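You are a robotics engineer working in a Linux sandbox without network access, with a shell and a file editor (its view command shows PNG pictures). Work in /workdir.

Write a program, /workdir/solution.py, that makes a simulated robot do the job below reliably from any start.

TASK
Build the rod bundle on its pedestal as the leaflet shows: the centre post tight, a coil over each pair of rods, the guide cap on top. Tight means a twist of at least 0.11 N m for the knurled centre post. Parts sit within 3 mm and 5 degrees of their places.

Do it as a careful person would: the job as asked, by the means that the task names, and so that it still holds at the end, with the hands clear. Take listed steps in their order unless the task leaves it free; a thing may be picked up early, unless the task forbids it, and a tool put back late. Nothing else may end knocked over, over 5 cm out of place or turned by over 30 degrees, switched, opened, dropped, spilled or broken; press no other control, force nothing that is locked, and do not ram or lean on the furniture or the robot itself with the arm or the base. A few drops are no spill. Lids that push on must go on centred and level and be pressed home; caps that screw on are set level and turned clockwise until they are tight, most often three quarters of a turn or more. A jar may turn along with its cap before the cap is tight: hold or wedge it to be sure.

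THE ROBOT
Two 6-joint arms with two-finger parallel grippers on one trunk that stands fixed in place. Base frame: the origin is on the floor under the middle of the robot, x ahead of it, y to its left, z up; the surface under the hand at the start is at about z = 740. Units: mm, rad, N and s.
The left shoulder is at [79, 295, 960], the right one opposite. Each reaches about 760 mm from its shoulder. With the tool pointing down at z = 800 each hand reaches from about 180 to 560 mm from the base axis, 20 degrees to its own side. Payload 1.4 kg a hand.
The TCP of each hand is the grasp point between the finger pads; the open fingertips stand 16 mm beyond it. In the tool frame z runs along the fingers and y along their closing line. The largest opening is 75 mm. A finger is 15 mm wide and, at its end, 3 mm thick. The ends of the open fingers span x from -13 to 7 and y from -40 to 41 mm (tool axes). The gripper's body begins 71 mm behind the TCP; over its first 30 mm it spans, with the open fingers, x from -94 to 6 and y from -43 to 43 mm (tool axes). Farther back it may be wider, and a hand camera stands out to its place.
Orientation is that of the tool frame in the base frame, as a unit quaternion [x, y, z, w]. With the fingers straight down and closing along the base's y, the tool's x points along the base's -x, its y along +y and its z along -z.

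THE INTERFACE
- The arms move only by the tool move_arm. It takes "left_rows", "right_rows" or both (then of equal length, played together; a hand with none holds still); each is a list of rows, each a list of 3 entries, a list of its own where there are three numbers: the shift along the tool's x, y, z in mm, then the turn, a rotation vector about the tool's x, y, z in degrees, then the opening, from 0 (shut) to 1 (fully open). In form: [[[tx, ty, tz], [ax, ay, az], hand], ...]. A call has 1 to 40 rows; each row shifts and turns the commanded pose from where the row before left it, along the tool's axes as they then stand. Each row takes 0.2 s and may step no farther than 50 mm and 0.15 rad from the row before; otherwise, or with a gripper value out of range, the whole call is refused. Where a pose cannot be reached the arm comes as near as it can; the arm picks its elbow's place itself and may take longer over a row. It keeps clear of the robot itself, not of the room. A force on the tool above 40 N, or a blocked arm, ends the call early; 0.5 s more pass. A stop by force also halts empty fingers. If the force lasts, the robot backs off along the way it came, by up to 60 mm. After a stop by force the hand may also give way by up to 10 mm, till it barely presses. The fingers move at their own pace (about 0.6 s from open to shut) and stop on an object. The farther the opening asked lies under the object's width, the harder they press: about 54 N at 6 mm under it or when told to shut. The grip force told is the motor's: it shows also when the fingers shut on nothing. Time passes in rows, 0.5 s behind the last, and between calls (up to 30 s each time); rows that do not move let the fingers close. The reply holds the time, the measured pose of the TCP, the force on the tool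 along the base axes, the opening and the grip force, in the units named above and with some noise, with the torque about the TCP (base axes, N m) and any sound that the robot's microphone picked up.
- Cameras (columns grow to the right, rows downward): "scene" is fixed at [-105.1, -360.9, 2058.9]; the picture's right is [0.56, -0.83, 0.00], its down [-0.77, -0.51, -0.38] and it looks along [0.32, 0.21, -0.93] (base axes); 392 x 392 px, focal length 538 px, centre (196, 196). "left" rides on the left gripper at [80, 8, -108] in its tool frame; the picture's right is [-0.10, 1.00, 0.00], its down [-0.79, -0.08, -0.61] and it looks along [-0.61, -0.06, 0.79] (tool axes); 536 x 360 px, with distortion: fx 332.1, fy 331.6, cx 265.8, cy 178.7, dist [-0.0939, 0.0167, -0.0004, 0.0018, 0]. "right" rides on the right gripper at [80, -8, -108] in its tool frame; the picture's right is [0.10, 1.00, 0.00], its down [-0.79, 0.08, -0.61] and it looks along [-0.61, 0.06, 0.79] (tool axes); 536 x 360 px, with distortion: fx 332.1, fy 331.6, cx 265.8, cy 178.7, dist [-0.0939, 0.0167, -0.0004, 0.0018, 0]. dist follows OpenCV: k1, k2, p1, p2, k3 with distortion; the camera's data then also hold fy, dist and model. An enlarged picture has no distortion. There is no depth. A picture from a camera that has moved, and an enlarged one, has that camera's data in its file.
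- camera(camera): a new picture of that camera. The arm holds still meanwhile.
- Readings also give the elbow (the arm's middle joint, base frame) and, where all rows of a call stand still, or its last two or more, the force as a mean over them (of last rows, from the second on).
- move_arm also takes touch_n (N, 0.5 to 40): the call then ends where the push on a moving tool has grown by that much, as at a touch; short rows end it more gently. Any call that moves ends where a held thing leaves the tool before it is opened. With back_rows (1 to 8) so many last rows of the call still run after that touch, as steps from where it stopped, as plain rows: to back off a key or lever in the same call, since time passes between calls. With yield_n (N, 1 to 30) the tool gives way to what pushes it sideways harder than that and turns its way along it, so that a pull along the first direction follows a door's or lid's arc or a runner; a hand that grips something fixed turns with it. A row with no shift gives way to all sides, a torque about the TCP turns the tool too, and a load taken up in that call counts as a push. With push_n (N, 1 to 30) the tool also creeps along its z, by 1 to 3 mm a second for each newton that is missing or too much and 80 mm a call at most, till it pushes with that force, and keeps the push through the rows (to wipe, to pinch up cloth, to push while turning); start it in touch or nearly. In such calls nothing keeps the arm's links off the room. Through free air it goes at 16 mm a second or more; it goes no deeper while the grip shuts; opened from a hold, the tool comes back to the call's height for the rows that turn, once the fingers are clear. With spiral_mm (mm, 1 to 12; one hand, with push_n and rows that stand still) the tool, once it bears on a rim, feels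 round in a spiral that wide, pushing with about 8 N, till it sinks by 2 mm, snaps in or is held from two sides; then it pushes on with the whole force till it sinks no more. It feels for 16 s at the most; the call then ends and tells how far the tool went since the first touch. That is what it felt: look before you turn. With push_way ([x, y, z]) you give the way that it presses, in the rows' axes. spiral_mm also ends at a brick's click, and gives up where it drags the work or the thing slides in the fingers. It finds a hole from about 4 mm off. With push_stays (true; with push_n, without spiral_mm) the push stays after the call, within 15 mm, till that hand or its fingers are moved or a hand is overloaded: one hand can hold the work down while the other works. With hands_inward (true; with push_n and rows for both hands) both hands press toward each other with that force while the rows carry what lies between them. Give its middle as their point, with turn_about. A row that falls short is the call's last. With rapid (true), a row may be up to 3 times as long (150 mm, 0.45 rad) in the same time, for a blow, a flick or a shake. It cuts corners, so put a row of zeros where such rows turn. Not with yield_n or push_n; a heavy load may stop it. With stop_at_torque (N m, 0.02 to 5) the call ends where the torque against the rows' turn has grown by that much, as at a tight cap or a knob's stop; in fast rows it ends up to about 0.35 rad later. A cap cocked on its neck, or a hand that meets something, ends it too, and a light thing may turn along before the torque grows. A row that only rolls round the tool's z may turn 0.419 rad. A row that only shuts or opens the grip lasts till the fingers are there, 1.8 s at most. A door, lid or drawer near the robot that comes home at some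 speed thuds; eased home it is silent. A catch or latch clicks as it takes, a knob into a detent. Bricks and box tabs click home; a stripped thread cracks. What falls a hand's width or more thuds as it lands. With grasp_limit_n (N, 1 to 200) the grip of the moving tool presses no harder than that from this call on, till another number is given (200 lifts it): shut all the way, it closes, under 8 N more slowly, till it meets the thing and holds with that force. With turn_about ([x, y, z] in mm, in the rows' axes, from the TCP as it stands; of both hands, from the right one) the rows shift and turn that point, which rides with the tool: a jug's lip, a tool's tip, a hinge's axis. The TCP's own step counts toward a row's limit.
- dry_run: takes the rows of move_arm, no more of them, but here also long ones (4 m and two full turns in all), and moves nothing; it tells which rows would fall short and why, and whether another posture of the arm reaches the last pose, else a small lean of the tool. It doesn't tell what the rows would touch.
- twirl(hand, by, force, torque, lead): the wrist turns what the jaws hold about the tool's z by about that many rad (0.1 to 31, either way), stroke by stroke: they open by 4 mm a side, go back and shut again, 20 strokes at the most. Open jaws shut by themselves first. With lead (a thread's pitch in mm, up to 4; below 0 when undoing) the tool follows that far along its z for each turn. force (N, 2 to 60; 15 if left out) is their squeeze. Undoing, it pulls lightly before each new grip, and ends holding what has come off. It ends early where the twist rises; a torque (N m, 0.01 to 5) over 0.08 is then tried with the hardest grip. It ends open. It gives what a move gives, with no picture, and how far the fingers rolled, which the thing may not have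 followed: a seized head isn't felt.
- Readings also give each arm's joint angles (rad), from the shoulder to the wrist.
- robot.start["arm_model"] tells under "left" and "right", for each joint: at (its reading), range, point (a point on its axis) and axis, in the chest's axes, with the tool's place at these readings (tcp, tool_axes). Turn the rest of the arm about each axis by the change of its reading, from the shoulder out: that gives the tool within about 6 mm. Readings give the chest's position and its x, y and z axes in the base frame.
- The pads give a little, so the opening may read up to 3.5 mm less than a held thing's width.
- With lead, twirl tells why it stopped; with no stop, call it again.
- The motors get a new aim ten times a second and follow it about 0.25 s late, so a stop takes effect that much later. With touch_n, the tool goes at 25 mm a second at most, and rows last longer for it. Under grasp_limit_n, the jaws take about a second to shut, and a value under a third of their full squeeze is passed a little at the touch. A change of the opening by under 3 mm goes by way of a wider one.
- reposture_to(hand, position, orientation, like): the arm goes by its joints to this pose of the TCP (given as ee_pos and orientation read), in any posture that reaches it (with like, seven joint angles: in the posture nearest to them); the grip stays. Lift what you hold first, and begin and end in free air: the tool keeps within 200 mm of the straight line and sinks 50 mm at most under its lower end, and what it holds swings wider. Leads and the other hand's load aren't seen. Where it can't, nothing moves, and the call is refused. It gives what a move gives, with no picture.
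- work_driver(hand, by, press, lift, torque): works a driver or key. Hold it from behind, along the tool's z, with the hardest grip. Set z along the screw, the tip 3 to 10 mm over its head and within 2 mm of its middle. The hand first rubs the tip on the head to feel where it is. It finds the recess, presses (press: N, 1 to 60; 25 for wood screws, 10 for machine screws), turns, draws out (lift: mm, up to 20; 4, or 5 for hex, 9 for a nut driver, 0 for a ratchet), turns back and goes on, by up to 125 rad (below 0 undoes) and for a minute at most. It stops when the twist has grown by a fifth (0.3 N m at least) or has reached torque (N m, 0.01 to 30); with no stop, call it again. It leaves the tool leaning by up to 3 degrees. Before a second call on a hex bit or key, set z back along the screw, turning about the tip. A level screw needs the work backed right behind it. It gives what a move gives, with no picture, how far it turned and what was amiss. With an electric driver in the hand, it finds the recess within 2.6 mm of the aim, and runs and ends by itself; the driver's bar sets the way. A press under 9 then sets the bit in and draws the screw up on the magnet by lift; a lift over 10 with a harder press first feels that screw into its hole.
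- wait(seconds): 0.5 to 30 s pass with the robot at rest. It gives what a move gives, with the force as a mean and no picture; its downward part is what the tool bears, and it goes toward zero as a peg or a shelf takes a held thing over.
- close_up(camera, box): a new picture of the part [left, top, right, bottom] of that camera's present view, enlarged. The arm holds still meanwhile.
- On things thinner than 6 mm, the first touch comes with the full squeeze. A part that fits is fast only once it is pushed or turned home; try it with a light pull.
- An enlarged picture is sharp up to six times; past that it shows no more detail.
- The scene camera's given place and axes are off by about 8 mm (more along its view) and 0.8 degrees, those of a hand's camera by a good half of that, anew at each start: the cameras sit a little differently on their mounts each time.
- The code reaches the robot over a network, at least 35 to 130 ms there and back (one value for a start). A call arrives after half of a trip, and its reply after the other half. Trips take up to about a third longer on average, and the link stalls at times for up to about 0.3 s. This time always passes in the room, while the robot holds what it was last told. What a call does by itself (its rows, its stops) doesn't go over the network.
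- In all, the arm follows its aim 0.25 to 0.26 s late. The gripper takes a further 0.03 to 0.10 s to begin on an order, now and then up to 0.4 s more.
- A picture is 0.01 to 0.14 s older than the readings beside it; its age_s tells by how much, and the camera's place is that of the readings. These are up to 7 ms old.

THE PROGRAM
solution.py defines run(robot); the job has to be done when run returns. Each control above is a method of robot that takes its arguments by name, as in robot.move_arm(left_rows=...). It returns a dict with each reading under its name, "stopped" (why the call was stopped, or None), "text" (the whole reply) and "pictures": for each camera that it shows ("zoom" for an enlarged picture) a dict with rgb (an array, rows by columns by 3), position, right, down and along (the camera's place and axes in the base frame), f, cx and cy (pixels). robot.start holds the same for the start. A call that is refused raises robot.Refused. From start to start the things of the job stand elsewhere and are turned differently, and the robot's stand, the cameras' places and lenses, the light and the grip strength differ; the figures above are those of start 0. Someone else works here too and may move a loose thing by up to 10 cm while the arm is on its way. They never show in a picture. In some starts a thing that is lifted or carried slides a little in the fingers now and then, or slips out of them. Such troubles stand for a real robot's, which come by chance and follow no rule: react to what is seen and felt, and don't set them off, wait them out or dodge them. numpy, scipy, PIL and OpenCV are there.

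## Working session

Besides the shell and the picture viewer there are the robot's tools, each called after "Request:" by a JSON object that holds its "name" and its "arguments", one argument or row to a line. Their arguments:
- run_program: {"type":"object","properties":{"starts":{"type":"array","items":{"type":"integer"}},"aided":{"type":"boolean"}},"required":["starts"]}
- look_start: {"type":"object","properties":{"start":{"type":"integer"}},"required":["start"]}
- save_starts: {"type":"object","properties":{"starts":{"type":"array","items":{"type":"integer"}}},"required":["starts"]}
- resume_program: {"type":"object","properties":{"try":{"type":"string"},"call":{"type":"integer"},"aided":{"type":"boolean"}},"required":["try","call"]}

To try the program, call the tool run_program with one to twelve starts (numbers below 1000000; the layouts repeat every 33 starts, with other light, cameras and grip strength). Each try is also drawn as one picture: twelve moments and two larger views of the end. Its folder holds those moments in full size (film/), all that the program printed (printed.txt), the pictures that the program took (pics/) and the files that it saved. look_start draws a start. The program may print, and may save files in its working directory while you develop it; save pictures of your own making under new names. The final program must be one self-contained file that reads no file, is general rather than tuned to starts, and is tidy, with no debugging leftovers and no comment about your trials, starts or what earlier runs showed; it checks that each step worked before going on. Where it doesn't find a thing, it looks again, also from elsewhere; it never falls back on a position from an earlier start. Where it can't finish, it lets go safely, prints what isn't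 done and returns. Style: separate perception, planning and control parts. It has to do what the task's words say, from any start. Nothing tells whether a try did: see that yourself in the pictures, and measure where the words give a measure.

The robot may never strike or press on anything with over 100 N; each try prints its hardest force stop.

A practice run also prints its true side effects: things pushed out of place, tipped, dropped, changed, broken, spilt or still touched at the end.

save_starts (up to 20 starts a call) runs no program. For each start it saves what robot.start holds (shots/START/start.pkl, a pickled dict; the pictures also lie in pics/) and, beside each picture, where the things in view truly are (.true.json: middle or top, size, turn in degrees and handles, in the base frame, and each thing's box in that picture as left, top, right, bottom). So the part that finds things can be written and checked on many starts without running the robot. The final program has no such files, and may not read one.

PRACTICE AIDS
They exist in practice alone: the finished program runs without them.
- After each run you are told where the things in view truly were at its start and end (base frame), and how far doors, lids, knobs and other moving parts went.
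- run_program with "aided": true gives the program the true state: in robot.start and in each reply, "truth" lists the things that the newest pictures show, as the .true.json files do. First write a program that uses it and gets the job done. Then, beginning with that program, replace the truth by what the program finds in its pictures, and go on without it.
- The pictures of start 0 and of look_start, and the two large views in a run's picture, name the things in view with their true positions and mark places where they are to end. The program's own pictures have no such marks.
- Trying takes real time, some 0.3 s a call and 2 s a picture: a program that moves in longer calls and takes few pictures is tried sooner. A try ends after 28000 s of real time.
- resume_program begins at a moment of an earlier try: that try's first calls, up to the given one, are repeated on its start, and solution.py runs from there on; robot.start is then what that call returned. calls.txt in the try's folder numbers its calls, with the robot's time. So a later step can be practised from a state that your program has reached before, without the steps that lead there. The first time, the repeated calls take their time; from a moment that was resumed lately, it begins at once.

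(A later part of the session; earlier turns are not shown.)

```bash
cd /workdir && cat src/d_vision.py src/e_finding.py
```

```text
# =====================================================================================
# Perception: pictures and the fitting of shapes to them
# =====================================================================================
def camera_pose(picture):
    axes = np.array([picture["right"], picture["down"], picture["along"]]).T
    return pose(Rotation.from_matrix(axes).as_matrix(), picture["position"])


class View:
    """An undistorted picture, the pose of its camera, which pixels are hidden, and what may hide more."""

    blockers = ()

    def __init__(self, picture, camera):
        self.image = cv2.GaussianBlur(picture["rgb"].astype(np.float32), (0, 0), 0.8)
        self.focal, self.centre = picture["f"], np.array([picture["cx"], picture["cy"]]) - 0.5
        self.camera = camera
        self.hidden = np.zeros(self.image.shape[:2], np.uint8)

    @property
    def eye(self):
        return self.camera[:3, 3]

    def project(self, P):
        local = apply(inverse(self.camera), P)
        return local[..., :2] / np.maximum(local[..., 2:], 1) * self.focal + self.centre

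    def rays(self, pixels):
        flat = (np.asarray(pixels, float) - self.centre) / self.focal
        return unit(np.concatenate([flat, np.ones(flat.shape[:-1] + (1,))], -1)) @ self.camera[:3, :3].T

    def at_height(self, pixels, z):
        rays = self.rays(pixels)
        return self.eye + rays * (z - self.eye[2]) / np.minimum(rays[..., 2:], -1e-3)

    def scale(self, point):
        """Pixels per mm at a point."""
        return self.focal / max(apply(inverse(self.camera), point)[2], 1)

    def silhouette(self, pieces):
        mask = np.zeros_like(self.hidden)
        for piece in pieces:
            outline = cv2.convexHull(np.int32(np.clip(self.project(piece), -2e4, 2e4) * 16))
            cv2.fillConvexPoly(mask, outline, 1, shift=4)
        return mask

    def without(self, pieces, border=2):
        """The same view, with what these convex pieces cover counted as hidden."""
        other = copy(self)
        other.hidden = self.hidden | cv2.dilate(self.silhouette(pieces), np.ones((2 * border + 1,) * 2, np.uint8))
        return other

    def among(self, things):
        """The same view, with these things hiding whatever lies behind or within them."""
        other = copy(self)
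        other.blockers = things
        return other

    def patch(self, layer, point, mm, pixels):
        """A small square view around a point, and a layer of this picture as it lies in that view."""
        other, factor = copy(self), pixels / (mm * self.scale(point))
        offset = pixels / 2 - self.project(point) * factor
        other.focal, other.centre = self.focal * factor, self.centre * factor + offset
        other.hidden = np.zeros((pixels, pixels), np.uint8)
        smooth = cv2.GaussianBlur(np.float32(layer), (0, 0), 0.4 / factor)
        return other, cv2.warpAffine(smooth, np.c_[np.eye(2) * factor, offset], (pixels, pixels))

    def lookup(self, layer, pixels, outside=0):
        x, y = np.moveaxis(np.rint(pixels).astype(int), -1, 0)
        rows, columns = layer.shape
        inside = (x > 2) & (x < columns - 3) & (y > 2) & (y < rows - 3)
        return np.where(inside, layer[y.clip(0, rows - 1), x.clip(0, columns - 1)], outside)

    def shows(self, P):
        return self.lookup(self.hidden, self.project(P), 1) == 0


def visible_edges(view, shape, T):
    eye = apply(inverse(T), view.eye)
    edges = shape.edges(eye)
    edges = edges[view.shows(apply(T, edges[:, :3]))]
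    steps = np.r_[0.7, 1.5, 2.5, 4, 6, 8:60:3.0][:, None]
    toward_eye = edges[:, None, :3] + unit(eye - edges[:, :3])[:, None] * steps
    edges = edges[(shape.distance(toward_eye) > -0.12).all(1)]
    steps = np.arange(2, 150, 4.0)
    P = apply(T, edges[:, :3])
    toward_eye, free = P[:, None] + unit(view.eye - P)[:, None] * steps[:, None], np.ones(len(P), bool)
    for thing in view.blockers if len(P) else ():
        if distance(toward_eye[::4, ::2], thing.middle).min() < thing.shape.size / 2 + 10:
            free &= (thing.distance(toward_eye) > np.minimum(0.1 * steps - 0.7, 1.5)).all(1)
    return edges[free]


def match_edges(view, T, edges, window):
    """Seeks each edge along its normal in the picture; gives the place, the normal and a weight."""
    pixels = view.project(apply(T, edges[:, :3]))
    normal = unit((edges[:, 3:6] @ (inverse(view.camera) @ T)[:3, :3].T)[:, :2])
    offsets = np.arange(-window - 1, window + 1.01, 0.5)
    across = pixels[:, None] + normal[:, None] * offsets[:, None]
    along = normal[:, None, ::-1] * (-1.5, 1.5)
    profile = sum(cv2.remap(view.image, np.float32(across + k * along), None, cv2.INTER_CUBIC,
                            borderMode=cv2.BORDER_REPLICATE) for k in (-1, 0, 1)) / 3
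    slope, offsets = profile[:, 2:] - profile[:, :-2], offsets[1:-1]
    strength = np.where(edges[:, 6:].any(1)[:, None], np.einsum("nkc,nc->nk", slope, edges[:, 6:]),
                        np.linalg.norm(slope, axis=2) / 1.7)
    before, middle, after = strength[:, :-2], strength[:, 1:-1], strength[:, 2:]
    peaks = np.where((middle >= after) & (middle > before), np.maximum(middle, 0), 0)
    best = np.arange(len(edges)), np.argmax(np.sqrt(peaks) * np.exp(-0.5 * (offsets[1:-1] / window) ** 2), 1)
    refinement = 0.25 * (before - after)[best] / np.minimum((before - 2 * middle + after)[best], -1e-6)
    found = pixels + normal * (offsets[1:-1][best[1]] + refinement.clip(-0.5, 0.5))[:, None]
    return found, normal, np.where(peaks[best] > 1.2, np.minimum(peaks[best] / 4, 1), 0)


def fit_edges(view, thing):
    """The thing as this view shows it: its edges fitted to the picture, under its pose as a prior.

    A seventh unknown takes up the blur that makes all outlines look a little wider or narrower."""
    shape, T, swell = thing.shape, thing.pose, 0.0
    scale = view.scale(apply(T, shape.middle))
    prior = np.zeros((7, 7))
    prior[:6, :6], prior[6, 6] = np.linalg.inv(thing.cov), (0.25 + shape.blur * scale) ** -2
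    doubt = np.sqrt(np.trace(thing.cov[:3, :3]) / 3 + np.trace(thing.cov[3:, 3:]) / 3 * (shape.size / 4) ** 2)
    widest = np.clip(2 * doubt * scale, 4, np.clip(shape.size * scale / 12, 4, 22))
    for window in np.r_[np.geomspace(widest, 2, 3 + int(widest / 5)), 2]:
        edges = visible_edges(view, shape, T)
        if len(edges) < 12:
            return Thing(shape, thing.pose, thing.cov)
        found, normal, weight = match_edges(view, T, edges, window)
        for tolerance in np.maximum(window / np.array([1, 1.75, 2.5]), 0.8):
            to_camera = inverse(view.camera) @ T
            P = apply(to_camera, edges[:, :3])
            error = ((found - view.project(apply(T, edges[:, :3]))) * normal).sum(1) - swell
            slope = np.c_[normal, -(normal * P[:, :2]).sum(1) / P[:, 2]] * view.focal / P[:, 2:] @ to_camera[:3, :3]
            J = np.c_[slope, np.cross(edges[:, :3], slope), np.ones(len(P))]
            w = weight / (1 + (error / tolerance) ** 2) ** 2 / tolerance ** 2
            information = J.T @ (J * w[:, None]) + prior
            so_far = np.r_[untwist(inverse(thing.pose) @ T), swell]
            step = np.linalg.solve(information, J.T @ (w * error) - prior @ so_far)
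            T, swell = T @ twist(step[:6]), swell + step[6]
    met = (weight > 0.3) & (abs(error) < 1.2)
    return Thing(shape, T, np.linalg.inv(information)[:6, :6], float(met.mean()), int(met.sum()))


def refit(view, thing, mm=0.7, degrees=0.5):
    """The thing as a further view shows it, given that it may seem to have moved by so much."""
    return fit_edges(view, Thing(thing.shape, thing.pose, thing.cov + spread(thing.pose, mm, degrees)))


# =====================================================================================
# Perception: finding the things, and where the hands truly are
# =====================================================================================
def colour_features(image):
    """Red and blue against green, and brightness, all as logarithms."""
    logs = np.log(image + 2)
    return logs[..., 0] - logs[..., 1], logs[..., 2] - logs[..., 1], logs.mean(-1)


class Palette:
    """Tells colours apart relative to the green table, as each camera has a cast of its own."""

    def __init__(self, views):
        red, blue, light = colour_features(np.vstack([view.image for view in views]))
        green = (red > -0.5) & (red < -0.12) & (blue > -0.3) & (blue < 0) & (light > 3.5)
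        self.red, self.blue, self.light = (np.median(feature[green]) for feature in (red, blue, light))

    def masks(self, view):
        red, blue, light = colour_features(view.image)
        red, blue = red - self.red, blue - self.blue
        table = (np.hypot(red, blue) < 0.09) & (view.hidden == 0)
        light = light - (np.percentile(light[table], 70) if table.mean() > 0.03 else self.light)
        board = (blue > 0.33) & (blue < 0.7)
        copper = (red > 0.47) & (blue < -0.1)
        cream = (red > 0.17) & (red < 0.4) & (blue > -0.16) & (blue < 0.03) & (light > -0.25)
        near_copper = cv2.dilate(np.uint8(copper), np.ones((5, 5), np.uint8)) > 0
        masks = {"table": table, "copper": copper, "cream": cream, "blue": blue > 0.7,
                 "brass": (red > 0.15) & (blue < -0.16) & ~near_copper,
                 "white": (red > 0.12) & (blue > 0.04) & (blue < 0.25) & (light > -0.4),
                 "black": (red > 0.08) & (blue > 0.03) & (blue < 0.36) & (light < -0.55),
                 "rod": ~table & ~board & ~copper & (light < 0.25)}
        return {name: mask & (view.hidden == 0) for name, mask in masks.items()}


def blob_places(view, mask, shape):
    """Middles of the patches of a mask that have about the size of this shape."""
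    mask = cv2.morphologyEx(np.uint8(mask), cv2.MORPH_CLOSE, np.ones((3, 3), np.uint8))
    mask = cv2.morphologyEx(mask, cv2.MORPH_OPEN, np.ones((3, 3), np.uint8))
    _, _, stats, centres = cv2.connectedComponentsWithStats(mask)
    stand = shape.standing(shape.postures[0], TABLE_Z)
    places = []
    for area, centre in zip(stats[1:, cv2.CC_STAT_AREA], centres[1:]):
        place = view.at_height(centre, apply(stand, shape.middle)[2])
        if area > 12 and distance(place, view.eye) < 750:
            expected = view.silhouette(Thing(shape, shift(place * (1, 1, 0)) @ stand).pieces()).sum()
            if 0.2 * expected < area < 3.5 * expected:
                places.append(place)
    return places


def outline_guesses(view, mask, shape, place, postures, floors):
    """For each posture, the pose near a place whose outline covers the mask best; the best first."""
    likely = np.where(view.hidden, 0, np.where(mask, 1, -0.7))
    patch, likely = view.patch(likely, place, 2.2 * shape.size, 110)
    guesses = []
    for posture in postures:
        for floor in floors:
            stand = shape.standing(posture, floor)
            height = apply(stand, shape.middle)[2]
            middle = patch.at_height((55, 55), height)
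            outline = patch.silhouette(Thing(shape, shift(middle * (1, 1, 0)) @ stand).pieces())
            cover = cv2.matchTemplate(likely, np.float32(outline[20:90, 20:90]), cv2.TM_CCORR)
            _, best, _, corner = cv2.minMaxLoc(cover)
            middle = patch.at_height(np.add(corner, 35), height)
            guesses.append((best, best / max(outline.sum(), 1), shift(middle * (1, 1, 0)) @ stand))
    return sorted(guesses, key=lambda guess: -guess[0])


def recognise(view, mask, shape, place, postures, floors=(TABLE_Z + 4,), tries=4):
    """The best fit of a shape near a place; its score is for both edges and colour."""
    guesses = outline_guesses(view, mask, shape, place, postures, floors)
    if guesses[0][1] < 0.1:
        return None
    fits = []
    for cover, _, T in guesses[:tries]:
        fit = fit_edges(view, Thing(shape, T, spread(T, (4, 4, 3 + len(floors)), shape.wobble)))
        fits.append((fit.score + cover / guesses[0][0], fit))
    best = max(fits, key=lambda entry: entry[0])[1]
    if len(shape.spins) > 1:
        turned = [best.pose @ turn("z", spin * DEG) for spin in shape.spins]
        best = max((fit_edges(view, Thing(shape, T, spread(T, 1.5, (3, 3, 8)))) for T in turned),
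                   key=lambda fit: fit.score)
    outline = (view.silhouette(best.pieces()) > 0) & (view.hidden == 0)
    best.score *= min(1.0, mask[outline].sum() / (0.45 * outline.sum() + 1))
    return best


def find_fingertips(view, opening):
    """How far the fingers are shifted from where the camera's given place would have them."""
    shape = Fingertips(opening)
    edges = shape.edges(view.eye)
    shifts = shift(np.stack(grid(*[np.arange(-18, 18.1, 1.5)] * 3), -1))
    light = colour_features(view.image)[2]
    contrast = sum(side * view.lookup(light, view.project(apply(shifts, edges[:, :3] + side * edges[:, 3:6])))
                   for side in (1, -1))
    T = shifts[np.argmax(contrast.clip(-0.5, 0.5).mean(1))]
    return fit_edges(view, Thing(shape, T, spread(T, 3, 0.01)))


def find_leaflet(views):
    """The leaflet's pose from pairs of a view and its masks: white within its border, table around it."""
    half, along = LEAFLET.WIDTH / 2, np.linspace(-0.9, 0.9, 13) * LEAFLET.WIDTH / 2
    heights = np.linspace(15, 200, 7)

    def border(gap):
        front = np.c_[0 * along - gap, along, 0 * along] if gap > 0 else LEAFLET.sheet(along, 0 * along - gap)
        return np.vstack([front, LEAFLET.sheet(*grid((-half - gap, half + gap), heights))])

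    best = np.array([600.0, 0, 0])
    for steps, counts, gap in (((12, 20, 5 * DEG), (18, 15, 3), 14), ((3, 4, 1.25 * DEG), (6, 7, 4), 5)):
        x, y, yaw = grid(*[b + s * np.arange(-n, n + 1) for b, s, n in zip(best, steps, counts)])
        poses = shift(np.c_[x, y, 0 * x + TABLE_Z]) @ turn("z", yaw)
        inner, outer = apply(poses, border(-gap)), apply(poses, border(gap))
        votes = sum((view.lookup(masks["white"], view.project(inner)) & view.lookup(masks["table"], view.project(outer)))
                    .sum(1) for view, masks in views)
        winners = votes >= 0.95 * votes.max()
        best = np.array([x[winners].mean(), y[winners].mean(), yaw[winners].mean()])
    return Thing(LEAFLET, shift((best[0], best[1], TABLE_Z)) @ turn("z", best[2]), fitted=True)


def table_bounds(views):
    """The least and greatest x and y at which the table is seen."""
    points = []
    for view, masks in views:
        solid = cv2.erode(np.uint8(masks["table"]), np.ones((7, 7), np.uint8))
        points.append(view.at_height(np.argwhere(solid[::3, ::3])[:, ::-1] * 3, TABLE_Z))
    return np.percentile(np.vstack(points)[:, :2], (0.1, 99.9), axis=0)


def bare_spots(views):
    """Places on the table, each with the radius within which nothing but table was seen."""
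    x, y = np.arange(150, 700, 10), np.arange(-600, 600, 10)
    cells = np.stack(grid(x, y, [TABLE_Z]), -1)
    bare = np.any([view.lookup(masks["table"], view.project(cells)) for view, masks in views], axis=0)
    room = cv2.distanceTransform(np.pad(np.uint8(bare).reshape(len(x), -1), 1), cv2.DIST_L2, 5)[1:-1, 1:-1]
    return np.c_[cells, 10 * room.ravel()][bare]


def update_stock(scene, views, counts, upset=False):
    """Brings the loose things of the scene up to date with wide views, given as pairs with their masks."""
    backdrop = [box_corners(*scene.SHELF)] + [piece for thing in scene.things if thing.fitted for piece in thing.pieces()]
    views = [(view.without(backdrop, 4), masks) for view, masks in views]
    for shape, count in counts.items():
        places, near = [], 12 + shape.size / 4
        for view, masks in views:
            mask = masks[shape.colour] & (view.hidden == 0)
            places += [(view, mask, place) for place in blob_places(view, mask, shape) if scene.on_table(place)]
        for thing in scene.loose(shape):
            in_view = any(distance(view.eye, thing.middle) < 450 and view.shows(apply(thing.pose, shape.corners)).all()
                          for view, _ in views)
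            if in_view and all(distance(place[:2], thing.middle[:2]) > near for *_, place in places):
                scene.things.remove(thing)
        places.sort(key=lambda entry: -entry[0].shows(circle(shape.size / 2, entry[2], 12)).mean()
                    + distance(entry[0].eye, entry[2]) / 1000)
        tried = []
        for view, mask, place in places:
            known = [thing for thing in scene.loose(shape) if distance(place[:2], thing.middle[:2]) < near]
            if any(thing.score > 0.7 for thing in known) or sum(distance(place, old) < near for old in tried) > 1:
                continue
            tried.append(place)
            fit = recognise(view, mask, shape, place, shape.all_postures if upset else shape.postures, tries=3)
            if fit and fit.score > 0.35:
                rivals = [fit] + [thing for thing in scene.loose(shape) if distance(fit.middle, thing.middle) < near]
                scene.things = [thing for thing in scene.things if thing not in rivals]
                scene.things.append(max(rivals, key=lambda thing: thing.score))
        for thing in sorted(scene.loose(shape), key=lambda thing: -thing.score)[count:]:
            scene.things.remove(thing)


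def racked_rods(rack):
    poses = [shift(apply(rack.pose, place - UP * RACK.DEPTH)) for place in RACK.PLACES]
    return [Thing(ROD, T, spread(T, 0.7, (1.5, 1.5, 0.1))) for T in poses]


def pinched(shape, T, frame):
    """A part that was at T in the tool's frame, once the pads have squared and centred it."""
    point = apply(frame, PAD)
    T = turned_about(T, aligning(T[:3, 2], T[:3, 2] * (1, 0, 1)), apply(T, point))
    T = shift(-apply(T, point) * (0, 1, 0)) @ T
    return Thing(shape, T, spread(T, (1.5, 0.5, 1.0), (1.0, 2.5, 2.5), shift(PAD)))


def fit_held(view, tool, held):
    """The part in a hand, in the tool's frame.  Where it isn't as before, it is sought slid and swung."""
    def merit(fit):
        return fit.found * (1.7 - 0.7 / max(fit.score, 0.1))

    T = tool @ held.pose
    loose = spread(T, (2, 0.5, 2), (1, 4, 3), tool @ shift(PAD))
    best = fit_edges(view, Thing(held.shape, T, held.cov + loose / 50))
    for reach in (0, 1) if best.score < 0.93 else ():
        if reach and best.score > 0.7:
            break
        slide, swing = grid(np.arange(-15, 16, 5), np.arange(-30, 31, 6)) if reach else ([0], [0])
        fits = []
        for s, a in zip(slide, swing):
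            start = tool @ shift(PAD) @ turn("y", a * DEG) @ shift(-PAD) @ held.pose @ rise(float(s))
            fits.append(fit_edges(view, Thing(held.shape, start, loose)))
        fit = fit_edges(view, Thing(held.shape, max(fits, key=merit).pose, loose))
        if merit(fit) > merit(best) + (15 if reach else 6):
            best = fit
    return replace(best, pose=inverse(tool) @ best.pose)


@dataclass
class Sighting:
    """The pedestal as fitted in the frame of a tool, and the joint angles at the time."""

    kinematics: Kinematics
    joints: np.ndarray
    pedestal: Thing


def calibrate(sightings):
    """Fits the errors of the arms so that all sightings agree on a level pedestal; gives that pedestal."""
    groups = []
    first = sightings[0].kinematics.tool(sightings[0].joints) @ sightings[0].pedestal.pose
    start = np.r_[first[:2, 3], np.arctan2(first[1, 0], first[0, 0])]
    for kinematics in {sighting.kinematics: None for sighting in sightings}:
        own = [sighting for sighting in sightings if sighting.kinematics is kinematics]
        q = np.array([sighting.joints for sighting in own])
        seen, weights = [], []
        for sighting, tool in zip(own, kinematics.tool(q)):
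            T = sighting.pedestal.pose
            quarter = QUARTERS[np.argmax((tool @ T @ QUARTERS)[:, :3, 0] @ first[:3, 0])]
            cov = sighting.pedestal.cov + spread(T, 0.35, 0.12)
            seen.append((T, inverse(quarter)))
            weights.append(np.linalg.cholesky(np.linalg.inv(cov)).T)
        groups.append((kinematics, q, kinematics.gravity_torque(q), *np.swapaxes(seen, 0, 1), np.array(weights)))

    def pedestal_pose(x):
        return shift((x[0], x[1], TABLE_Z + PEDESTAL.HEIGHT)) @ turn("z", x[2])

    def residuals(x):
        parts = [x[3:]]
        for (kinematics, q, torque, seen, quarters, weights), errors in zip(groups, x[3:].reshape(-1, 24)):
            kinematics.errors = errors * kinematics.ERROR_SIZE
            miss = untwist(inverse(kinematics.tool(q, torque) @ seen) @ pedestal_pose(x) @ quarters)
            miss = np.einsum("nij,nj->ni", weights, miss)
            parts.append((miss / (1 + (miss ** 2).sum(1, keepdims=True) / 25) ** 0.25).ravel())
        return np.concatenate(parts)

    x = least_squares(residuals, np.r_[start, np.zeros(24 * len(groups))], x_scale="jac").x
    misfit = np.sqrt(np.mean(residuals(x)[len(x) - 3:] ** 2))
    return Thing(PEDESTAL, pedestal_pose(x), spread(pedestal_pose(x), 0.3, 0.1), 1 / max(misfit, 1), fitted=True)
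```

```bash
cd /workdir; cat build.sh dev/hooks.py dev/m2.py dev/m3.py dev/sub.py dev/show.py dev/k4.py; ls dev runs
```

```text
#!/bin/bash
# build.sh [dev main]
cd /workdir
if [ -z "$1" ]; then cat src/*.py > solution.py; else cat src/*.py dev/hooks.py "$@" > solution.py; fi
python -c "compile(open('solution.py').read(),'s','exec')"; wc -l solution.py

# ---------------- development only
import pickle, time, traceback, sys, io, zlib, base64
np.set_printoptions(precision=2,suppress=True,linewidth=200)
class Tap:
    def __init__(s,robot): s.robot=robot; s.Refused=robot.Refused; s.start=robot.start; s.n=0; s.log=[]; s.truth={}; s.t=0; s.see(robot.start)
    def see(s,r):
        s.t=r.get('t',s.t)
        if 'truth' in r: s.last_truth=r['truth']
    def __getattr__(s,name):
        if name.startswith('_') or name in('last_truth',): raise AttributeError(name)
        def call(**kw):
            s.n+=1; t=time.time(); r=getattr(s.robot,name)(**kw); s.see(r); SPENT[name]=SPENT.get(name,0)+round(time.time()-t,2)
            s.log.append((name,kw,r))
            if r.get('stopped') or 'short' in r.get('text','') or (name!='close_up' and set(kw)-{'left_rows','right_rows'} and VERBOSE): print(f'   [{s.n}] {name}',{k:v for k,v in kw.items() if 'rows' not in k},'STOP:',r.get('stopped'),'|',' / '.join(l for l in r['text'].split('\n') if not l.startswith(('left_','right_','chest','t:')))[:400])
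            return r
        return call
VERBOSE=False; SPENT={}
NOTES=[]
class _P(pickle.Pickler):
    def persistent_id(s,o):
        if isinstance(o,Tap): return 'robot'
        for n in('PEDESTAL','RACK','LEAFLET','COLLAR','POST','ROD','COIL','CAP'):
            if o is globals()[n]: return n
        if isinstance(o,type) and globals().get(o.__name__) is o and o.__module__==Job.__module__: return o.__name__
    def reducer_override(s,o):
        if not isinstance(o,type) and type(o).__module__==Job.__module__ and hasattr(o,'__dict__') and not callable(o):
            d=o.__dict__
            if isinstance(o,View): d=dict(d,image=d['image'].astype(np.float16))
            return (object.__new__,(type(o),),d)
        return NotImplemented
def dumps(o):
    f=io.BytesIO(); _P(f).dump(o); return f.getvalue()
def loads(b,robot=None):
    class U(pickle.Unpickler):
        def persistent_load(s,p): return robot if p=='robot' else globals()[p]
    return U(io.BytesIO(b)).load()
def _fix(s,d):
    s.__dict__.update(d); s.image=s.image.astype(np.float32)
View.__setstate__=_fix
View.__copy__=lambda s:(lambda o:(o.__dict__.update(s.__dict__),o)[1])(object.__new__(View))
def save(name,o): open(name,'wb').write(dumps(o))
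def note(tag,*a):
    out=[]
    for x in a:
        if isinstance(x,View): NOTES.append((tag,ROBOT.n,x,next((y for y in a if isinstance(y,Thing)),None)))
        elif isinstance(x,Thing): out.append(f'{x.shape.name} {x.middle.round(1)} tilt {x.tilt/DEG:.1f} sc {x.score:.2f}/{x.found}')
        elif isinstance(x,Grasp):
            z=x.frame[:3,2]; out.append(f'{x.arm.side} cost {x.cost:.1f} w {x.width:.0f}/{x.opening:.0f} pitch {np.arctan2(np.hypot(z[0],z[1]),-z[2])/DEG*(1 if x.frame[2,0]<=0 else -1):.0f} h {apply(x.frame,PAD)[2]:.0f}')
        elif isinstance(x,np.ndarray) and x.shape==(6,): out.append(str(np.r_[x[:3],x[3:]/DEG].round(1)))
        elif isinstance(x,np.ndarray): out.append(str(x.round(1)))
        elif isinstance(x,float): out.append(f'{x:.2f}')
        else: out.append(str(x))
    print(f'[{ROBOT.n} {ROBOT.t:.0f}s] {tag}:',' '.join(out))
def finish(robot,t0):
    save('notes.pkl',NOTES); pickle.dump((robot.start,[(n,k,{a:b for a,b in r.items() if a!='pictures'}) for n,k,r in robot.log]),open('log.pkl','wb'))
    print('real',round(time.time()-t0),'sim',robot.t,'calls',robot.n,{k:round(v) for k,v in SPENT.items()})
def begin(robot,resume=None):
    global ROBOT
    ROBOT=robot=Tap(robot)
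    if resume:
        robot.n,job=loads(open(resume,'rb').read(),robot)
        return robot,job
    return robot,Job(robot)
def checkpoint(job): save(f'job_{ROBOT.n}.pkl',(ROBOT.n,job)); print('checkpoint',ROBOT.n)
def run(robot):
    t0=time.time(); robot,job=begin(robot)
    try:
        job.prepare(); checkpoint(job)
        for t in job.scene.things:
            if t.shape is not ROD: note('stock',t)
        job.mount_collar(); checkpoint(job)
        job.mount_post(); checkpoint(job)
        job.rods=job.rod_seats()
        for seat in job.rods: job.fit(seat); checkpoint(job)
        job.coils=job.coil_seats()
        for seat in job.coils: job.fit(seat); checkpoint(job)
        job.fit(job.cap_seat()); checkpoint(job)
    except Exception: traceback.print_exc(file=sys.stdout)
    finish(robot,t0)
def run(robot):
    t0=time.time(); robot,job=begin(robot,'/workdir/runs/013_start29/job_96.pkl')
    try:
        arm=job.arms[1]; k=arm.kinematics; seat,place=job.dev
        post=job.let_go(arm,job.collar,rise(25.))
        job.screw_down(post); checkpoint(job)
        C=job.collar.pose
        for h in sorted(HOLES,key=lambda h:-apply(C,h)[0])[:2]:
            place=shift(h-UP*ROD.entry)
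            arm=job.fetch(ROD,C@place)
            seat,place=job.insert(arm,job.collar,place)
            job.let_go(arm,job.collar,place); checkpoint(job)
    except Exception: traceback.print_exc(file=sys.stdout)
    finish(robot,t0)
def sub(p,*pairs):
    s=open(p).read()
    for a,b in pairs:
        assert s.count(a)==1,(p,a,s.count(a))
        s=s.replace(a,b)
    open(p,'w').write(s)
def between(p,a,b,new):
    s=open(p).read(); i=s.index(a); j=s.index(b,i) if b else len(s)
    open(p,'w').write(s[:i]+new+s[j:])
exec(open('/workdir/dev/lib.py').read())
N=loads(open(sys.argv[1]+'/notes.pkl','rb').read())
if len(sys.argv)>2:
    lo,hi=map(int,sys.argv[2].split('-')); N=[n for n in N if lo<=n[1]<=hi]
if len(sys.argv)>3: N=[n for n in N if n[0] in sys.argv[3].split(',')]
sheet([label(draw(v,th,1.),f'{n} {tag} {th.score if th else 0:.2f}') for tag,n,v,th in N[:12]],3)
exec(open('dev/lib.py').read())
start,log=pickle.load(open(sys.argv[1]+'/log.pkl','rb')); side=sys.argv[2]; n0=int(sys.argv[3]); lo,hi=map(int,sys.argv[4].split('-'))
k=Kinematics(side)
def Q(r):
    q=np.delete(r[side+'_joint angles'],2); return k.ideal_joints(pose(k.ideal_tool(q)[:3,:3],r[side+'_ee_pos']))
pq=Q(start); cmd=k.ideal_tool(pq); pc=pq
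for i,(name,kw,r) in enumerate(log):
    if name!='move_arm' or side+'_rows' not in kw: continue
    for row in kw[side+'_rows']: cmd=cmd@twist(np.r_[row[0],np.array(row[1])*DEG])
    q=Q(r)
    if r['stopped']: cmd=k.ideal_tool(q)
    c=k.ideal_joints(cmd)
    if lo<=n0+i+1<=hi: print(n0+i+1,len(kw[side+'_rows']),'dc',np.clip((c-pc)/DEG,-9,9).round(1),'dq',np.clip((q-pq)/DEG,-9,9).round(1),'e',((c-q)/DEG).round(1),'dC',(cmd[:3,3]-k.ideal_tool(pc)[:3,3]).round(1),'dX',(k.ideal_tool(q)[:3,3]-k.ideal_tool(pq)[:3,3]).round(1))
    pc,pq=c,q
dev:
a1.py
a2.py
base.py
c1.py
c2.py
c3.py
c4.py
cal.pkl
cal2.pkl
e2.py
e3.py
e4.py
e5.py
e6.py
fit.py
g1.py
g2.py
g3.py
g4.py
g5.py
hooks.py
k0.py
k1.py
k2.py
k3.py
k4.py
kin.py
lib.py
m1.py
m2.py
m3.py
m4.py
p1.py
p2.py
s1.py
show.py
sub.py
t1.py
t10.py
t2.py
t3.py
t4.py
t5.py
t6.py
t7.py
t8.py
t9.py
world.py

runs:
002_start1
004_start1
005_start1
006_start0
006_start12
006_start4
007_start17
008_start12
009_start12
009_start3
010_start17
010_start29
011_start29
012_start29
013_start29
014_start29
015_start29
016_start29
017_start29
018_start29
019_start29
```

View /workdir/start0/pics/000_scene.png

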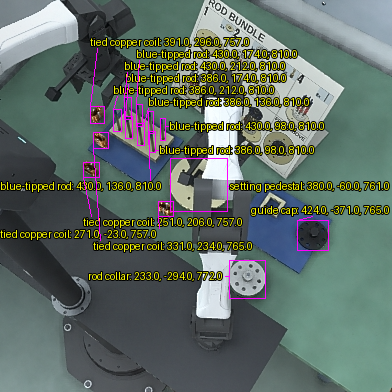

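```bash
cd /workdir && cat runs/019_start29/printed.txt | cut -c1-220 | sed -n 1,220p
```

```text
checkpoint 53
[53 81s] stock: pedestal [384.1 -10.9 756. ] tilt 0.0 sc 0.89/0
[53 81s] stock: leaflet [625.8  -1.8 873.4] tilt 0.0 sc 0.00/0
[53 81s] stock: rack [415.3 205.8 755.6] tilt 0.0 sc 0.97/93
[53 81s] stock: collar [ 269.8 -332.4  777.4] tilt 17.6 sc 0.93/272
[53 81s] stock: post [ 234.1 -116.6  774.3] tilt 1.3 sc 0.98/108
[53 81s] stock: cap [ 414.9 -385.2  764.1] tilt 6.7 sc 0.89/232
[53 81s] stock: coil [483.3 336.7 759.9] tilt 1.3 sc 0.95/104
[53 81s] stock: coil [627.4 342.1 759.8] tilt 1.5 sc 0.87/97
[53 81s] stock: coil [218.8  78.2 758.2] tilt 2.0 sc 0.97/110
[53 81s] stock: coil [491.4 211.4 754.6] tilt 84.5 sc 0.94/104
[56 89s] inspect: collar [ 270.1 -334.1  775.3] tilt 18.0 sc 0.89/234
[56 89s] grasp: right cost 2.5 w 24/48 pitch -20 h 13 collar [ 270.1 -334.1  775.3] tilt 18.0 sc 0.89/272
[58 94s] see: collar [ 270.9 -333.2  775.1] tilt 18.2 sc 0.88/213 [-0.9 -0.7 -0.4 -0.7  0.3 -0.2]
[63 99s] closed: 0.98 23.20 [-0.8  0.3 -0.5  0.1 -0.4  0.2]
[66 102s] held: collar [ 267.  -330.8  820.8] tilt 18.1 sc 0.90/170 [-0.5  0.1  0.2 -0.  -0.1  0.3]
[66 102s] place: collar [384.1 -10.9 806. ] 0 0.78
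[68 109s] held: collar [385.4 -10.1 840.3] tilt 0.6 sc 0.82/155 [-0. -0.  0. -0.  0.  0.]
[68 109s] see: pedestal [383.1  -9.8 756.1] tilt 0.4 sc 1.00/78 [-0.9  1.   0.1  0.3  0.2  0.1]
[68 109s] off: [ 2.5 -0.  34.7] [-4.4 -1.1 -3.8]
[69 111s] off: [ 2.4  0.8 21.4] [ 0.1 -0.3 -3.1]
[70 113s] off: [0.6 0.8 0.2] [-2.7 -1.1 -0.8]
[71 114s] off: [0.8 1.  0.2] [-2.1 -2.4 -0.1]
[75 118s] see: pedestal [382.9 -10.  756. ] tilt 0.1 sc 0.98/108 [-1.1  0.9 -0.   0.1  0.1 -0. ]
[75 118s] see: collar [384.2 -10.7 805.8] tilt 0.4 sc 0.90/197 [ 0.1  0.2  0.3  0.1 -0.4 -0. ]
[75 118s] confirm: collar [384.1 -10.9 805.5] tilt 0.0 sc 0.90/196 [-0.  0.  0. -0. -0.  0.]
checkpoint 75
[77 124s] inspect: post [ 233.2 -113.5  771. ] tilt 0.3 sc 0.80/87
[77 124s] grasp: right cost 2.9 w 22/46 pitch 10 h 17 post [ 233.2 -113.5  771. ] tilt 0.3 sc 0.80/108
[79 132s] see: post [ 233.1 -111.9  769.8] tilt 1.3 sc 0.81/89 [ 0.1  0.8 -1.2 -1.5 -0.5  0. ]
[83 137s] closed: 0.67 21.20 [ 2.6  1.3 -0.2  0.1  0.4  0.3]
[86 139s] held: post [ 229.1 -116.   813.5] tilt 0.1 sc 0.90/62 [ 0.4  0.1 -0.2 -0.2 -1.8  0.1]
[86 139s] place: post [384.1 -10.9 831. ] 0 1.42
[88 145s] held: post [386.6  -8.8 896.7] tilt 0.7 sc 0.90/62 [ 0.1  0.  -0.1 -0.   0.  -0. ]
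[88 145s] see: collar [384.6 -10.  804.9] tilt 0.5 sc 0.90/234 [ 0.5  0.9 -0.6  0.3 -0.4 -0.1]
[88 145s] off: [ 2.3  1.7 34.3] [-0.1  1.1  0.8]
[89 146s] off: [ 1.1 -0.1 17.5] [1.2 0.5 1.3]
[90 148s] off: [0.4 0.4 0.2] [2.7 0.  4.6]
[91 149s] off: [0.3 0.4 0.1] [ 2.2 -0.5  3.9]
[95 152s] see: pedestal [384.  -10.5 755.7] tilt 0.1 sc 0.96/81 [-0.1  0.4 -0.3 -0.1  0.   0.1]
[95 152s] see: collar [383.9 -10.9 805.6] tilt 0.5 sc 0.89/206 [-0.2  0.   0.1  0.3 -0.4 -0.2]
[95 152s] confirm: post [384.3 -11.  863. ] tilt 0.1 sc 0.94/103 [ 0.3 -0.   0.   0.1 -0.  -0. ]
[95 152s] stroke: right 34
[99 168s] turn: 0.62 False 21.50 [-2. -9.  3.]
[105 183s] turn: 1.24 False 21.50 [-12.   6.   7.]
[110 199s] turn: 1.87 False 21.30 [-2. -3.  4.]
[115 213s] turn: 2.49 False 21.30 [ 1. -6.  1.]
[120 228s] turn: 3.11 False 20.90 [-10.  16.   8.]
[125 243s] turn: 3.73 False 21.30 [-8. 13.  5.]
   [131] move_arm {'rapid': True, 'stop_at_torque': 0.08} STOP: stopped in row 7 (right hand): the torque grew by the amount asked; the commanded pose is now the measured one | right joints allow a turn about the tool's 
[131 254s] turn: 3.95 True 21.20 [ 0. -9. -7.]
[143 268s] tighten: [ 0.  9. 20. 23. 21. 20. 31.]
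[147 271s] see: pedestal [383.3  -9.6 756.2] tilt 0.2 sc 0.98/85 [-0.8  1.3  0.2 -0.1 -0.2  0.1]
[147 271s] confirm: collar [384.2 -11.1 805.5] tilt 0.2 sc 0.97/225 [ 0.1 -0.2  0.   0.1  0.2 -0.9]
[148 271s] see: pedestal [383.3  -9.6 755.8] tilt 0.2 sc 0.97/85 [-0.8  1.4 -0.2 -0.1 -0.1  0.1]
[148 271s] see: collar [384.3 -11.2 805.8] tilt 0.5 sc 0.99/230 [ 0.1 -0.1  0.3  0.2  0.2 -0. ]
[148 271s] confirm: post [384.3 -11.2 858. ] tilt 0.1 sc 0.79/84 [ 0.1  0.  -0.  -0.1 -0.1  0. ]
checkpoint 148
[151 281s] inspect: rack [413.5 204.3 756.5] tilt 0.1 sc 1.00/68
[151 281s] grasp: left cost 4.1 w 7/31 pitch -20 h 100 rod [391.3 147.4 809.6] tilt 0.0 sc 0.00/0
[153 285s] see: rod [390.9 147.  809.7] tilt 0.3 sc 0.81/61 [-0.2 -0.3  0.1  0.1 -0.3 -0. ]
[157 290s] closed: 0.60 6.40 [ 0.6 -0.6  1.3  0.2  0.3 -0. ]
[160 292s] held: rod [389.6 149.2 851.5] tilt 0.6 sc 0.87/41 [ 0.4 -0.4  0.2  0.1 -0.4  0.4]
[160 292s] place: rod [412.3 -21.3 785.9] 0 2.68
[162 302s] held: rod [414.3 -22.4 887.8] tilt 0.2 sc 0.88/43 [-0.2  0.   0.   0.   0.   0.1]
[162 302s] see: collar [384.3 -12.4 806. ] tilt 0.2 sc 0.97/169 [ 0.1 -1.3  0.4 -0.3 -0.3  0. ]
[162 302s] off: [ 1.5  0.4 41.2] [ 5.  -1.7  1.1]
[163 303s] off: [-0.8  2.8 29.2] [ 8.  -3.5  0.2]
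[164 305s] off: [ 0.4  1.2 10.6] [0.4 0.9 0.7]
[165 306s] off: [ 0.4  1.4 -1. ] [1.5 0.9 2.7]
[169 309s] see: pedestal [385.7 -11.4 755.7] tilt 0.3 sc 0.96/111 [ 1.6 -0.4 -0.3 -0.3 -0.2  0.1]
[169 309s] see: collar [384.1 -11.1 806.6] tilt 0.4 sc 0.96/163 [-0.1 -0.1  1.1 -0.   0.2 -0. ]
[169 309s] confirm: rod [411.9 -21.5 845.9] tilt 0.4 sc 0.63/46 [-0.1 -0.  -0.   0.1 -0.5  0. ]
checkpoint 169
[169 309s] grasp: left cost 4.2 w 7/31 pitch -30 h 100 rod [391.4 185.4 809.5] tilt 0.0 sc 0.00/0
[171 318s] see: rod [391.1 185.2 809.3] tilt 1.8 sc 0.84/62 [ 1.   1.3 -0.2  1.3 -1.3 -0. ]
[176 324s] closed: 1.09 6.90 [-1.2  0.3  0.4 -0.1  0.3  0.2]
[179 326s] held: rod [391.9 183.9 854. ] tilt 1.7 sc 0.79/30 [ 0.9 -0.3  0.2 -0.2 -0.9 -0.8]
[179 326s] place: rod [393.4 -39.6 786. ] 0 2.32
[181 333s] held: rod [397.4 -38.9 890.4] tilt 0.6 sc 0.88/35 [-0.1 -0.  -0.  -0.2  0.2 -0.6]
[181 333s] see: collar [386.8 -10.2 806.1] tilt 0.1 sc 1.00/128 [ 2.5  1.   0.6 -0.  -0.2  0.2]
[181 333s] off: [ 1.9 -0.4 43.9] [ 1.  -3.4  0.7]
[182 334s] off: [ 0.5 -0.5 33. ] [ 1.3 -2.3  0.8]
[183 336s] off: [0.6 0.3 7.5] [0.9 0.1 0.7]
[184 337s] off: [-0.1  0.1 -1.4] [-0.9  1.2  3. ]
[188 340s] see: pedestal [384.3 -11.8 756.8] tilt 0.1 sc 0.97/101 [ 0.2 -0.9  0.8 -0.1 -0.  -0.2]
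[188 340s] see: collar [384.  -11.2 805.9] tilt 0.3 sc 1.00/121 [-0.2 -0.1  0.4  0.1  0.   0. ]
[188 340s] confirm: rod [392.8 -39.3 845.9] tilt 0.6 sc 0.64/36 [ 0.1  0.1 -0.  -0.3 -0.8 -0. ]
checkpoint 188
[188 340s] grasp: left cost 4.2 w 7/31 pitch -20 h 100 rod [391.5 223.3 809.5] tilt 0.0 sc 0.00/0
[190 345s] see: rod [391.8 223.6 809.3] tilt 0.8 sc 0.76/57 [ 0.9  0.9 -0.2  0.5 -0.6 -0. ]
[195 350s] closed: 0.61 6.80 [ 1.1  0.1  0.4  0.5  0.2 -0.2]
[198 353s] held: rod [392.4 226.  857.7] tilt 1.3 sc 0.68/38 [ 0.8 -0.3  0.1 -0.4  0.4 -0.7]
[198 353s] place: rod [412.7  -1.8 786. ] 0 2.65
[200 364s] held: rod [413.   -0.7 885.3] tilt 0.6 sc 0.70/40 [-0.3  0.  -0.1  0.3  0.2  0.7]
[200 364s] see: collar [386.1 -10.8 805.1] tilt 0.2 sc 0.93/153 [ 1.8  0.3 -0.4  0.   0.   0.1]
[200 364s] off: [-1.   1.1 39.7] [-3.3  1.2 -1.1]
[201 365s] off: [ 1.9 -0.9 32. ] [ 1.  -0.1  1.3]
[202 367s] off: [-1.3 -6.8 18.5] [2.8 0.2 5.7]
[203 384s] feel: chest axes: [[1.0, 0.0, 0.0002], [0.0, 1.0, 0.0], [-0.0002, 0.0, 1.0]]
[203 384s] off: [  1.5 -25.8  17.2] [ 1.2  1.7 11.3]
[203 384s] place: rod [412.7  -1.8 786. ] 0 3.02
[206 386s] held: rod [420.5  17.3 862.2] tilt 18.2 sc 0.89/32 [ -1.7  -0.6   0.3  -0.4 -11.5  -1.4]
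[206 386s] see: collar [386.3 -10.3 805.3] tilt 0.4 sc 0.98/159 [ 2.   0.8 -0.3 -0.5 -0.2  1.1]
[206 386s] place: rod [412.7  -1.8 786. ] 0 3.31
[209 389s] held: rod [405.9   2.9 874.8] tilt 2.7 sc 0.94/32 [-0.1  0.   0.3  0.  -0.1  0.3]
[209 389s] see: collar [386.1 -10.8 805.8] tilt 0.2 sc 1.00/141 [ 1.9  0.4  0.3 -0.2 -0.3  1. ]
[209 389s] off: [-10.4   6.1  28.5] [ 7.9 -3.5 -0.9]
[210 390s] off: [ 0.2  2.  27.1] [-0.2 -0.2 -1.2]
[211 392s] off: [ 4.8 -3.  17. ] [-3.6  1.   2.2]
   [212] move_arm {'push_n': 8, 'spiral_mm': 5, 'push_way': [-0.5281798172463006, 0.03649705111481486, 0.8483478330929995]} STOP: stopped in row 3 (left hand): it sank and bears again, or is held from two sides; the comm
[212 404s] feel: stopped in row 3 (left hand): it sank and bears again, or is held from two sides; the commanded pose is now the measured one
[212 404s] off: [ 20.7 -20.8  14.2] [ 0.1 -0.9  0.7]
[212 404s] place: rod [412.7  -1.8 786. ] 0 3.27
[215 407s] held: rod [412.5   2.5 882.3] tilt 2.9 sc 0.82/33 [ 0.2 -0.   0.   0.  -1.5  0.3]
[215 407s] see: collar [385.2 -10.9 805.2] tilt 0.4 sc 0.98/153 [ 1.   0.2 -0.3 -0.2  0.2  0.8]
[215 407s] off: [-0.7  6.8 36.9] [-4.6  1.6 -0.4]
[216 408s] off: [ 1.9  1.8 27.6] [-4.3  1.4  0.2]
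[217 410s] off: [ 2.5 -2.9 18. ] [0.7 0.6 3.4]
[218 427s] feel: chest axes: [[1.0, 0.0, 0.0002], [0.0, 1.0, -0.0001], [-0.0002, 0.0001, 1.0]]
[218 427s] off: [  1.2 -24.6  15.4] [ 3.   1.8 10.2]
Traceback (most recent call last):
  File "solution.py", line 2026, in run
    for seat in job.rods: job.fit(seat); checkpoint(job)
                          ~~~~~~~^^^^^^
  File "solution.py", line 1868, in fit
    self.verify(self.deliver(seat), seat)
                ~~~~~~~~~~~~^^^^^^
  File "solution.py", line 1854, in deliver
    self.place(arm, goal)
    ~~~~~~~~~~^^^^^^^^^^^
  File "solution.py", line 1836, in place
    raise Setback(f"the {seat.shape.name} doesn't go in")
<run_path>.Setback: the rod doesn't go in
real 994 sim 426.8 calls 218 {'move_arm': 893, 'close_up': 66}
```

```bash
cd /workdir && cat dev/lib.py; ls runs/019_start29; head -30 runs/019_start29/calls.txt; cat dev/world.py | head -60
```

```text
import glob,pickle,sys,time,os,json
for _f in sorted(glob.glob('/workdir/src/*.py')): exec(compile(open(_f).read(),_f,'exec'))
np.set_printoptions(precision=2,suppress=True,linewidth=220)
def draw(v,th,sc=1.5,gam=.7,im=None):
    if im is None:
        im=cv2.resize((255*(np.clip(v.image,0,255)/255.)**gam).astype('uint8'),None,fx=sc,fy=sc,interpolation=cv2.INTER_CUBIC)
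        cs,_=cv2.findContours(cv2.resize(v.hidden,None,fx=sc,fy=sc,interpolation=cv2.INTER_NEAREST),cv2.RETR_LIST,cv2.CHAIN_APPROX_NONE); cv2.drawContours(im,cs,-1,(90,90,255),1)
    if th is None: return im
    E=visible_edges(v,th.shape,th.pose)
    if len(E)==0: return im
    q,n,w=match_edges(v,th.pose,E,3); p=v.project(apply(th.pose,E[:,:3])); e=((q-p)*n).sum(1)
    for p,e,w in zip(p,e,w): cv2.circle(im,tuple(int(x) for x in (p+.5)*sc),1,(0,255,0) if abs(e)<1.2 and w>.3 else (255,0,0),-1)
    return im
def label(im,t,at=(4,14)): cv2.putText(im,t,at,cv2.FONT_HERSHEY_SIMPLEX,.45,(255,255,0),1); return im
def sheet(ims,cols,out='v/a.png'):
    h=max(i.shape[0] for i in ims);w=max(i.shape[1] for i in ims); W=np.zeros((h*((len(ims)+cols-1)//cols),w*cols,3),'uint8')
    for j,i in enumerate(ims): W[j//cols*h:j//cols*h+i.shape[0],j%cols*w:j%cols*w+i.shape[1]]=i
    cv2.imwrite(out,W[:,:,::-1])
def learn(make,p,data,rounds=4,fixed=(),sig=1.):
    """make(p,D)->shape; data: dicts v,th(prior). shared dimensions"""
    names=list(p)
    for rnd in range(rounds):
        H=np.diag([1e9 if n in fixed else sig**-2 for n in names]);b=np.zeros(len(p))
        for D in data:
            v=D['v']; M=make(p,D); th=fit_edges(v,Thing(M,D['th'].pose,D['cov'])); D['th']=th; T=th.pose; c=apply(inverse(T),v.eye)
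            E0=M.edges(c); Ev=visible_edges(v,M,T)
            if len(Ev)<12: continue
            vis=(abs(E0[:,None,:3]-Ev[None,:,:3]).sum(2)<1e-9).any(1)
            q,n,w=match_edges(v,T,E0[vis],5 if rnd<rounds-2 else 3)
            res=lambda T,E:((q-v.project(apply(T,E[vis][:,:3])))*n).sum(1)
            e=res(T,E0); Es=[make({**p,k:p[k]+1e-4},D).edges(c) for k in names]
            if any(len(E)!=len(E0) for E in Es): continue
            Jp=np.array([(res(T,E)-e)/1e-4 for E in Es]).T; Jt=np.array([(res(T@twist(1e-5*x),E0)-e)/1e-5 for x in np.eye(6)]).T
            W=np.sqrt(w/(1+(e/(3 if rnd<rounds-2 else 1.2))**2)**2); Jp*=W[:,None];Jt*=W[:,None];e=e*W
            K=np.linalg.solve(Jt.T@Jt+np.linalg.inv(D['cov']),Jt.T@Jp); H+=Jp.T@Jp-Jp.T@Jt@K; b-=Jp.T@e-K.T@(Jt.T@e)
        p={k:p[k]+x for k,x in zip(names,np.linalg.solve(H,b))}
    print({k:round(float(x),2) for k,x in p.items()},'score',np.mean([D['th'].score for D in data]).round(3)); return p
def sub(cls):
    def make(p,D=None):
        s=cls.__new__(cls); s.__dict__.update(p); s.__init__(); return s
    return make
def reading_pose(r,side): return pose(Rotation.from_quat(r[side+'_orientation']).as_matrix(),r[side+'_ee_pos'])
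exec(open('/workdir/dev/hooks.py').read())
calls.txt
film
film.png
job_148.pkl
job_169.pkl
job_188.pkl
job_53.pkl
job_75.pkl
log.pkl
notes.pkl
pics
printed.txt
solution.py
1 0.8 s move_arm
2 3.8 s move_arm
3 6.0 s move_arm
4 6.1 s close_up
5 7.9 s move_arm
6 7.9 s close_up
7 11.6 s move_arm
8 11.7 s close_up
9 13.9 s move_arm
10 13.9 s close_up
11 16.4 s move_arm
12 16.4 s close_up
13 18.6 s move_arm
14 20.4 s move_arm
15 23.4 s move_arm
16 23.4 s close_up
17 25.3 s move_arm
18 25.4 s close_up
19 29.0 s move_arm
20 29.1 s close_up
21 31.4 s move_arm
22 31.5 s close_up
23 33.9 s move_arm
24 34.0 s close_up
25 42.3 s move_arm
26 42.4 s close_up
27 44.2 s move_arm
28 44.3 s close_up
29 46.5 s move_arm
30 46.6 s close_up
exec(open('/workdir/dev/lib.py').read())
class R: n=0;t=0
ROBOT=R()
def truth_of(n):
    out=[]
    for f in sorted(glob.glob(f'/workdir/shots/{n}/pics/*.true.json')):
        for t in json.load(open(f))['things']:
            if not any(o['name']==t['name'] and o['centre']==t['centre'] for o in out): out.append(t)
    return out
def world(n):
    class Fake: start=pickle.load(open(f'/workdir/shots/{n}/start.pkl','rb'))
    job=Job(Fake); sc=job.scene; T=truth_of(n)
    get=lambda s:[t for t in T if s in t['name']]
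    rods=get('tipped rod'); mid=np.mean([r['centre'] for r in rods],0)
    ped=get('pedestal'); P=np.array(ped[0]['centre'][:2]) if ped else np.array(get('rod board')[0]['centre'][:2])+(0,-215)
    job.pedestal=Thing(PEDESTAL,shift((*P,772)),fitted=True)
    sc.things=[job.pedestal,Thing(LEAFLET,shift((P[0]+155,P[1],740)),fitted=True),Thing(RACK,shift((mid[0],mid[1],766))@turn('z',(rods[0]['yaw']+90)*DEG))]
    for name,shape in(('tipped rod',ROD),('collar',COLLAR),('post',POST),('coil',COIL),('cap',CAP)):
        for t in get(name):
            R_=turn('z',(t['yaw']+(90 if shape is COIL and 0 else 0))*DEG)@turn('y',t['tilt']*DEG)
            sc.things.append(Thing(shape,shift(t['centre'])@R_@shift(-shape.middle)))
    sc.bounds=np.array([(170,-750),(1000,640)])
    return job
```

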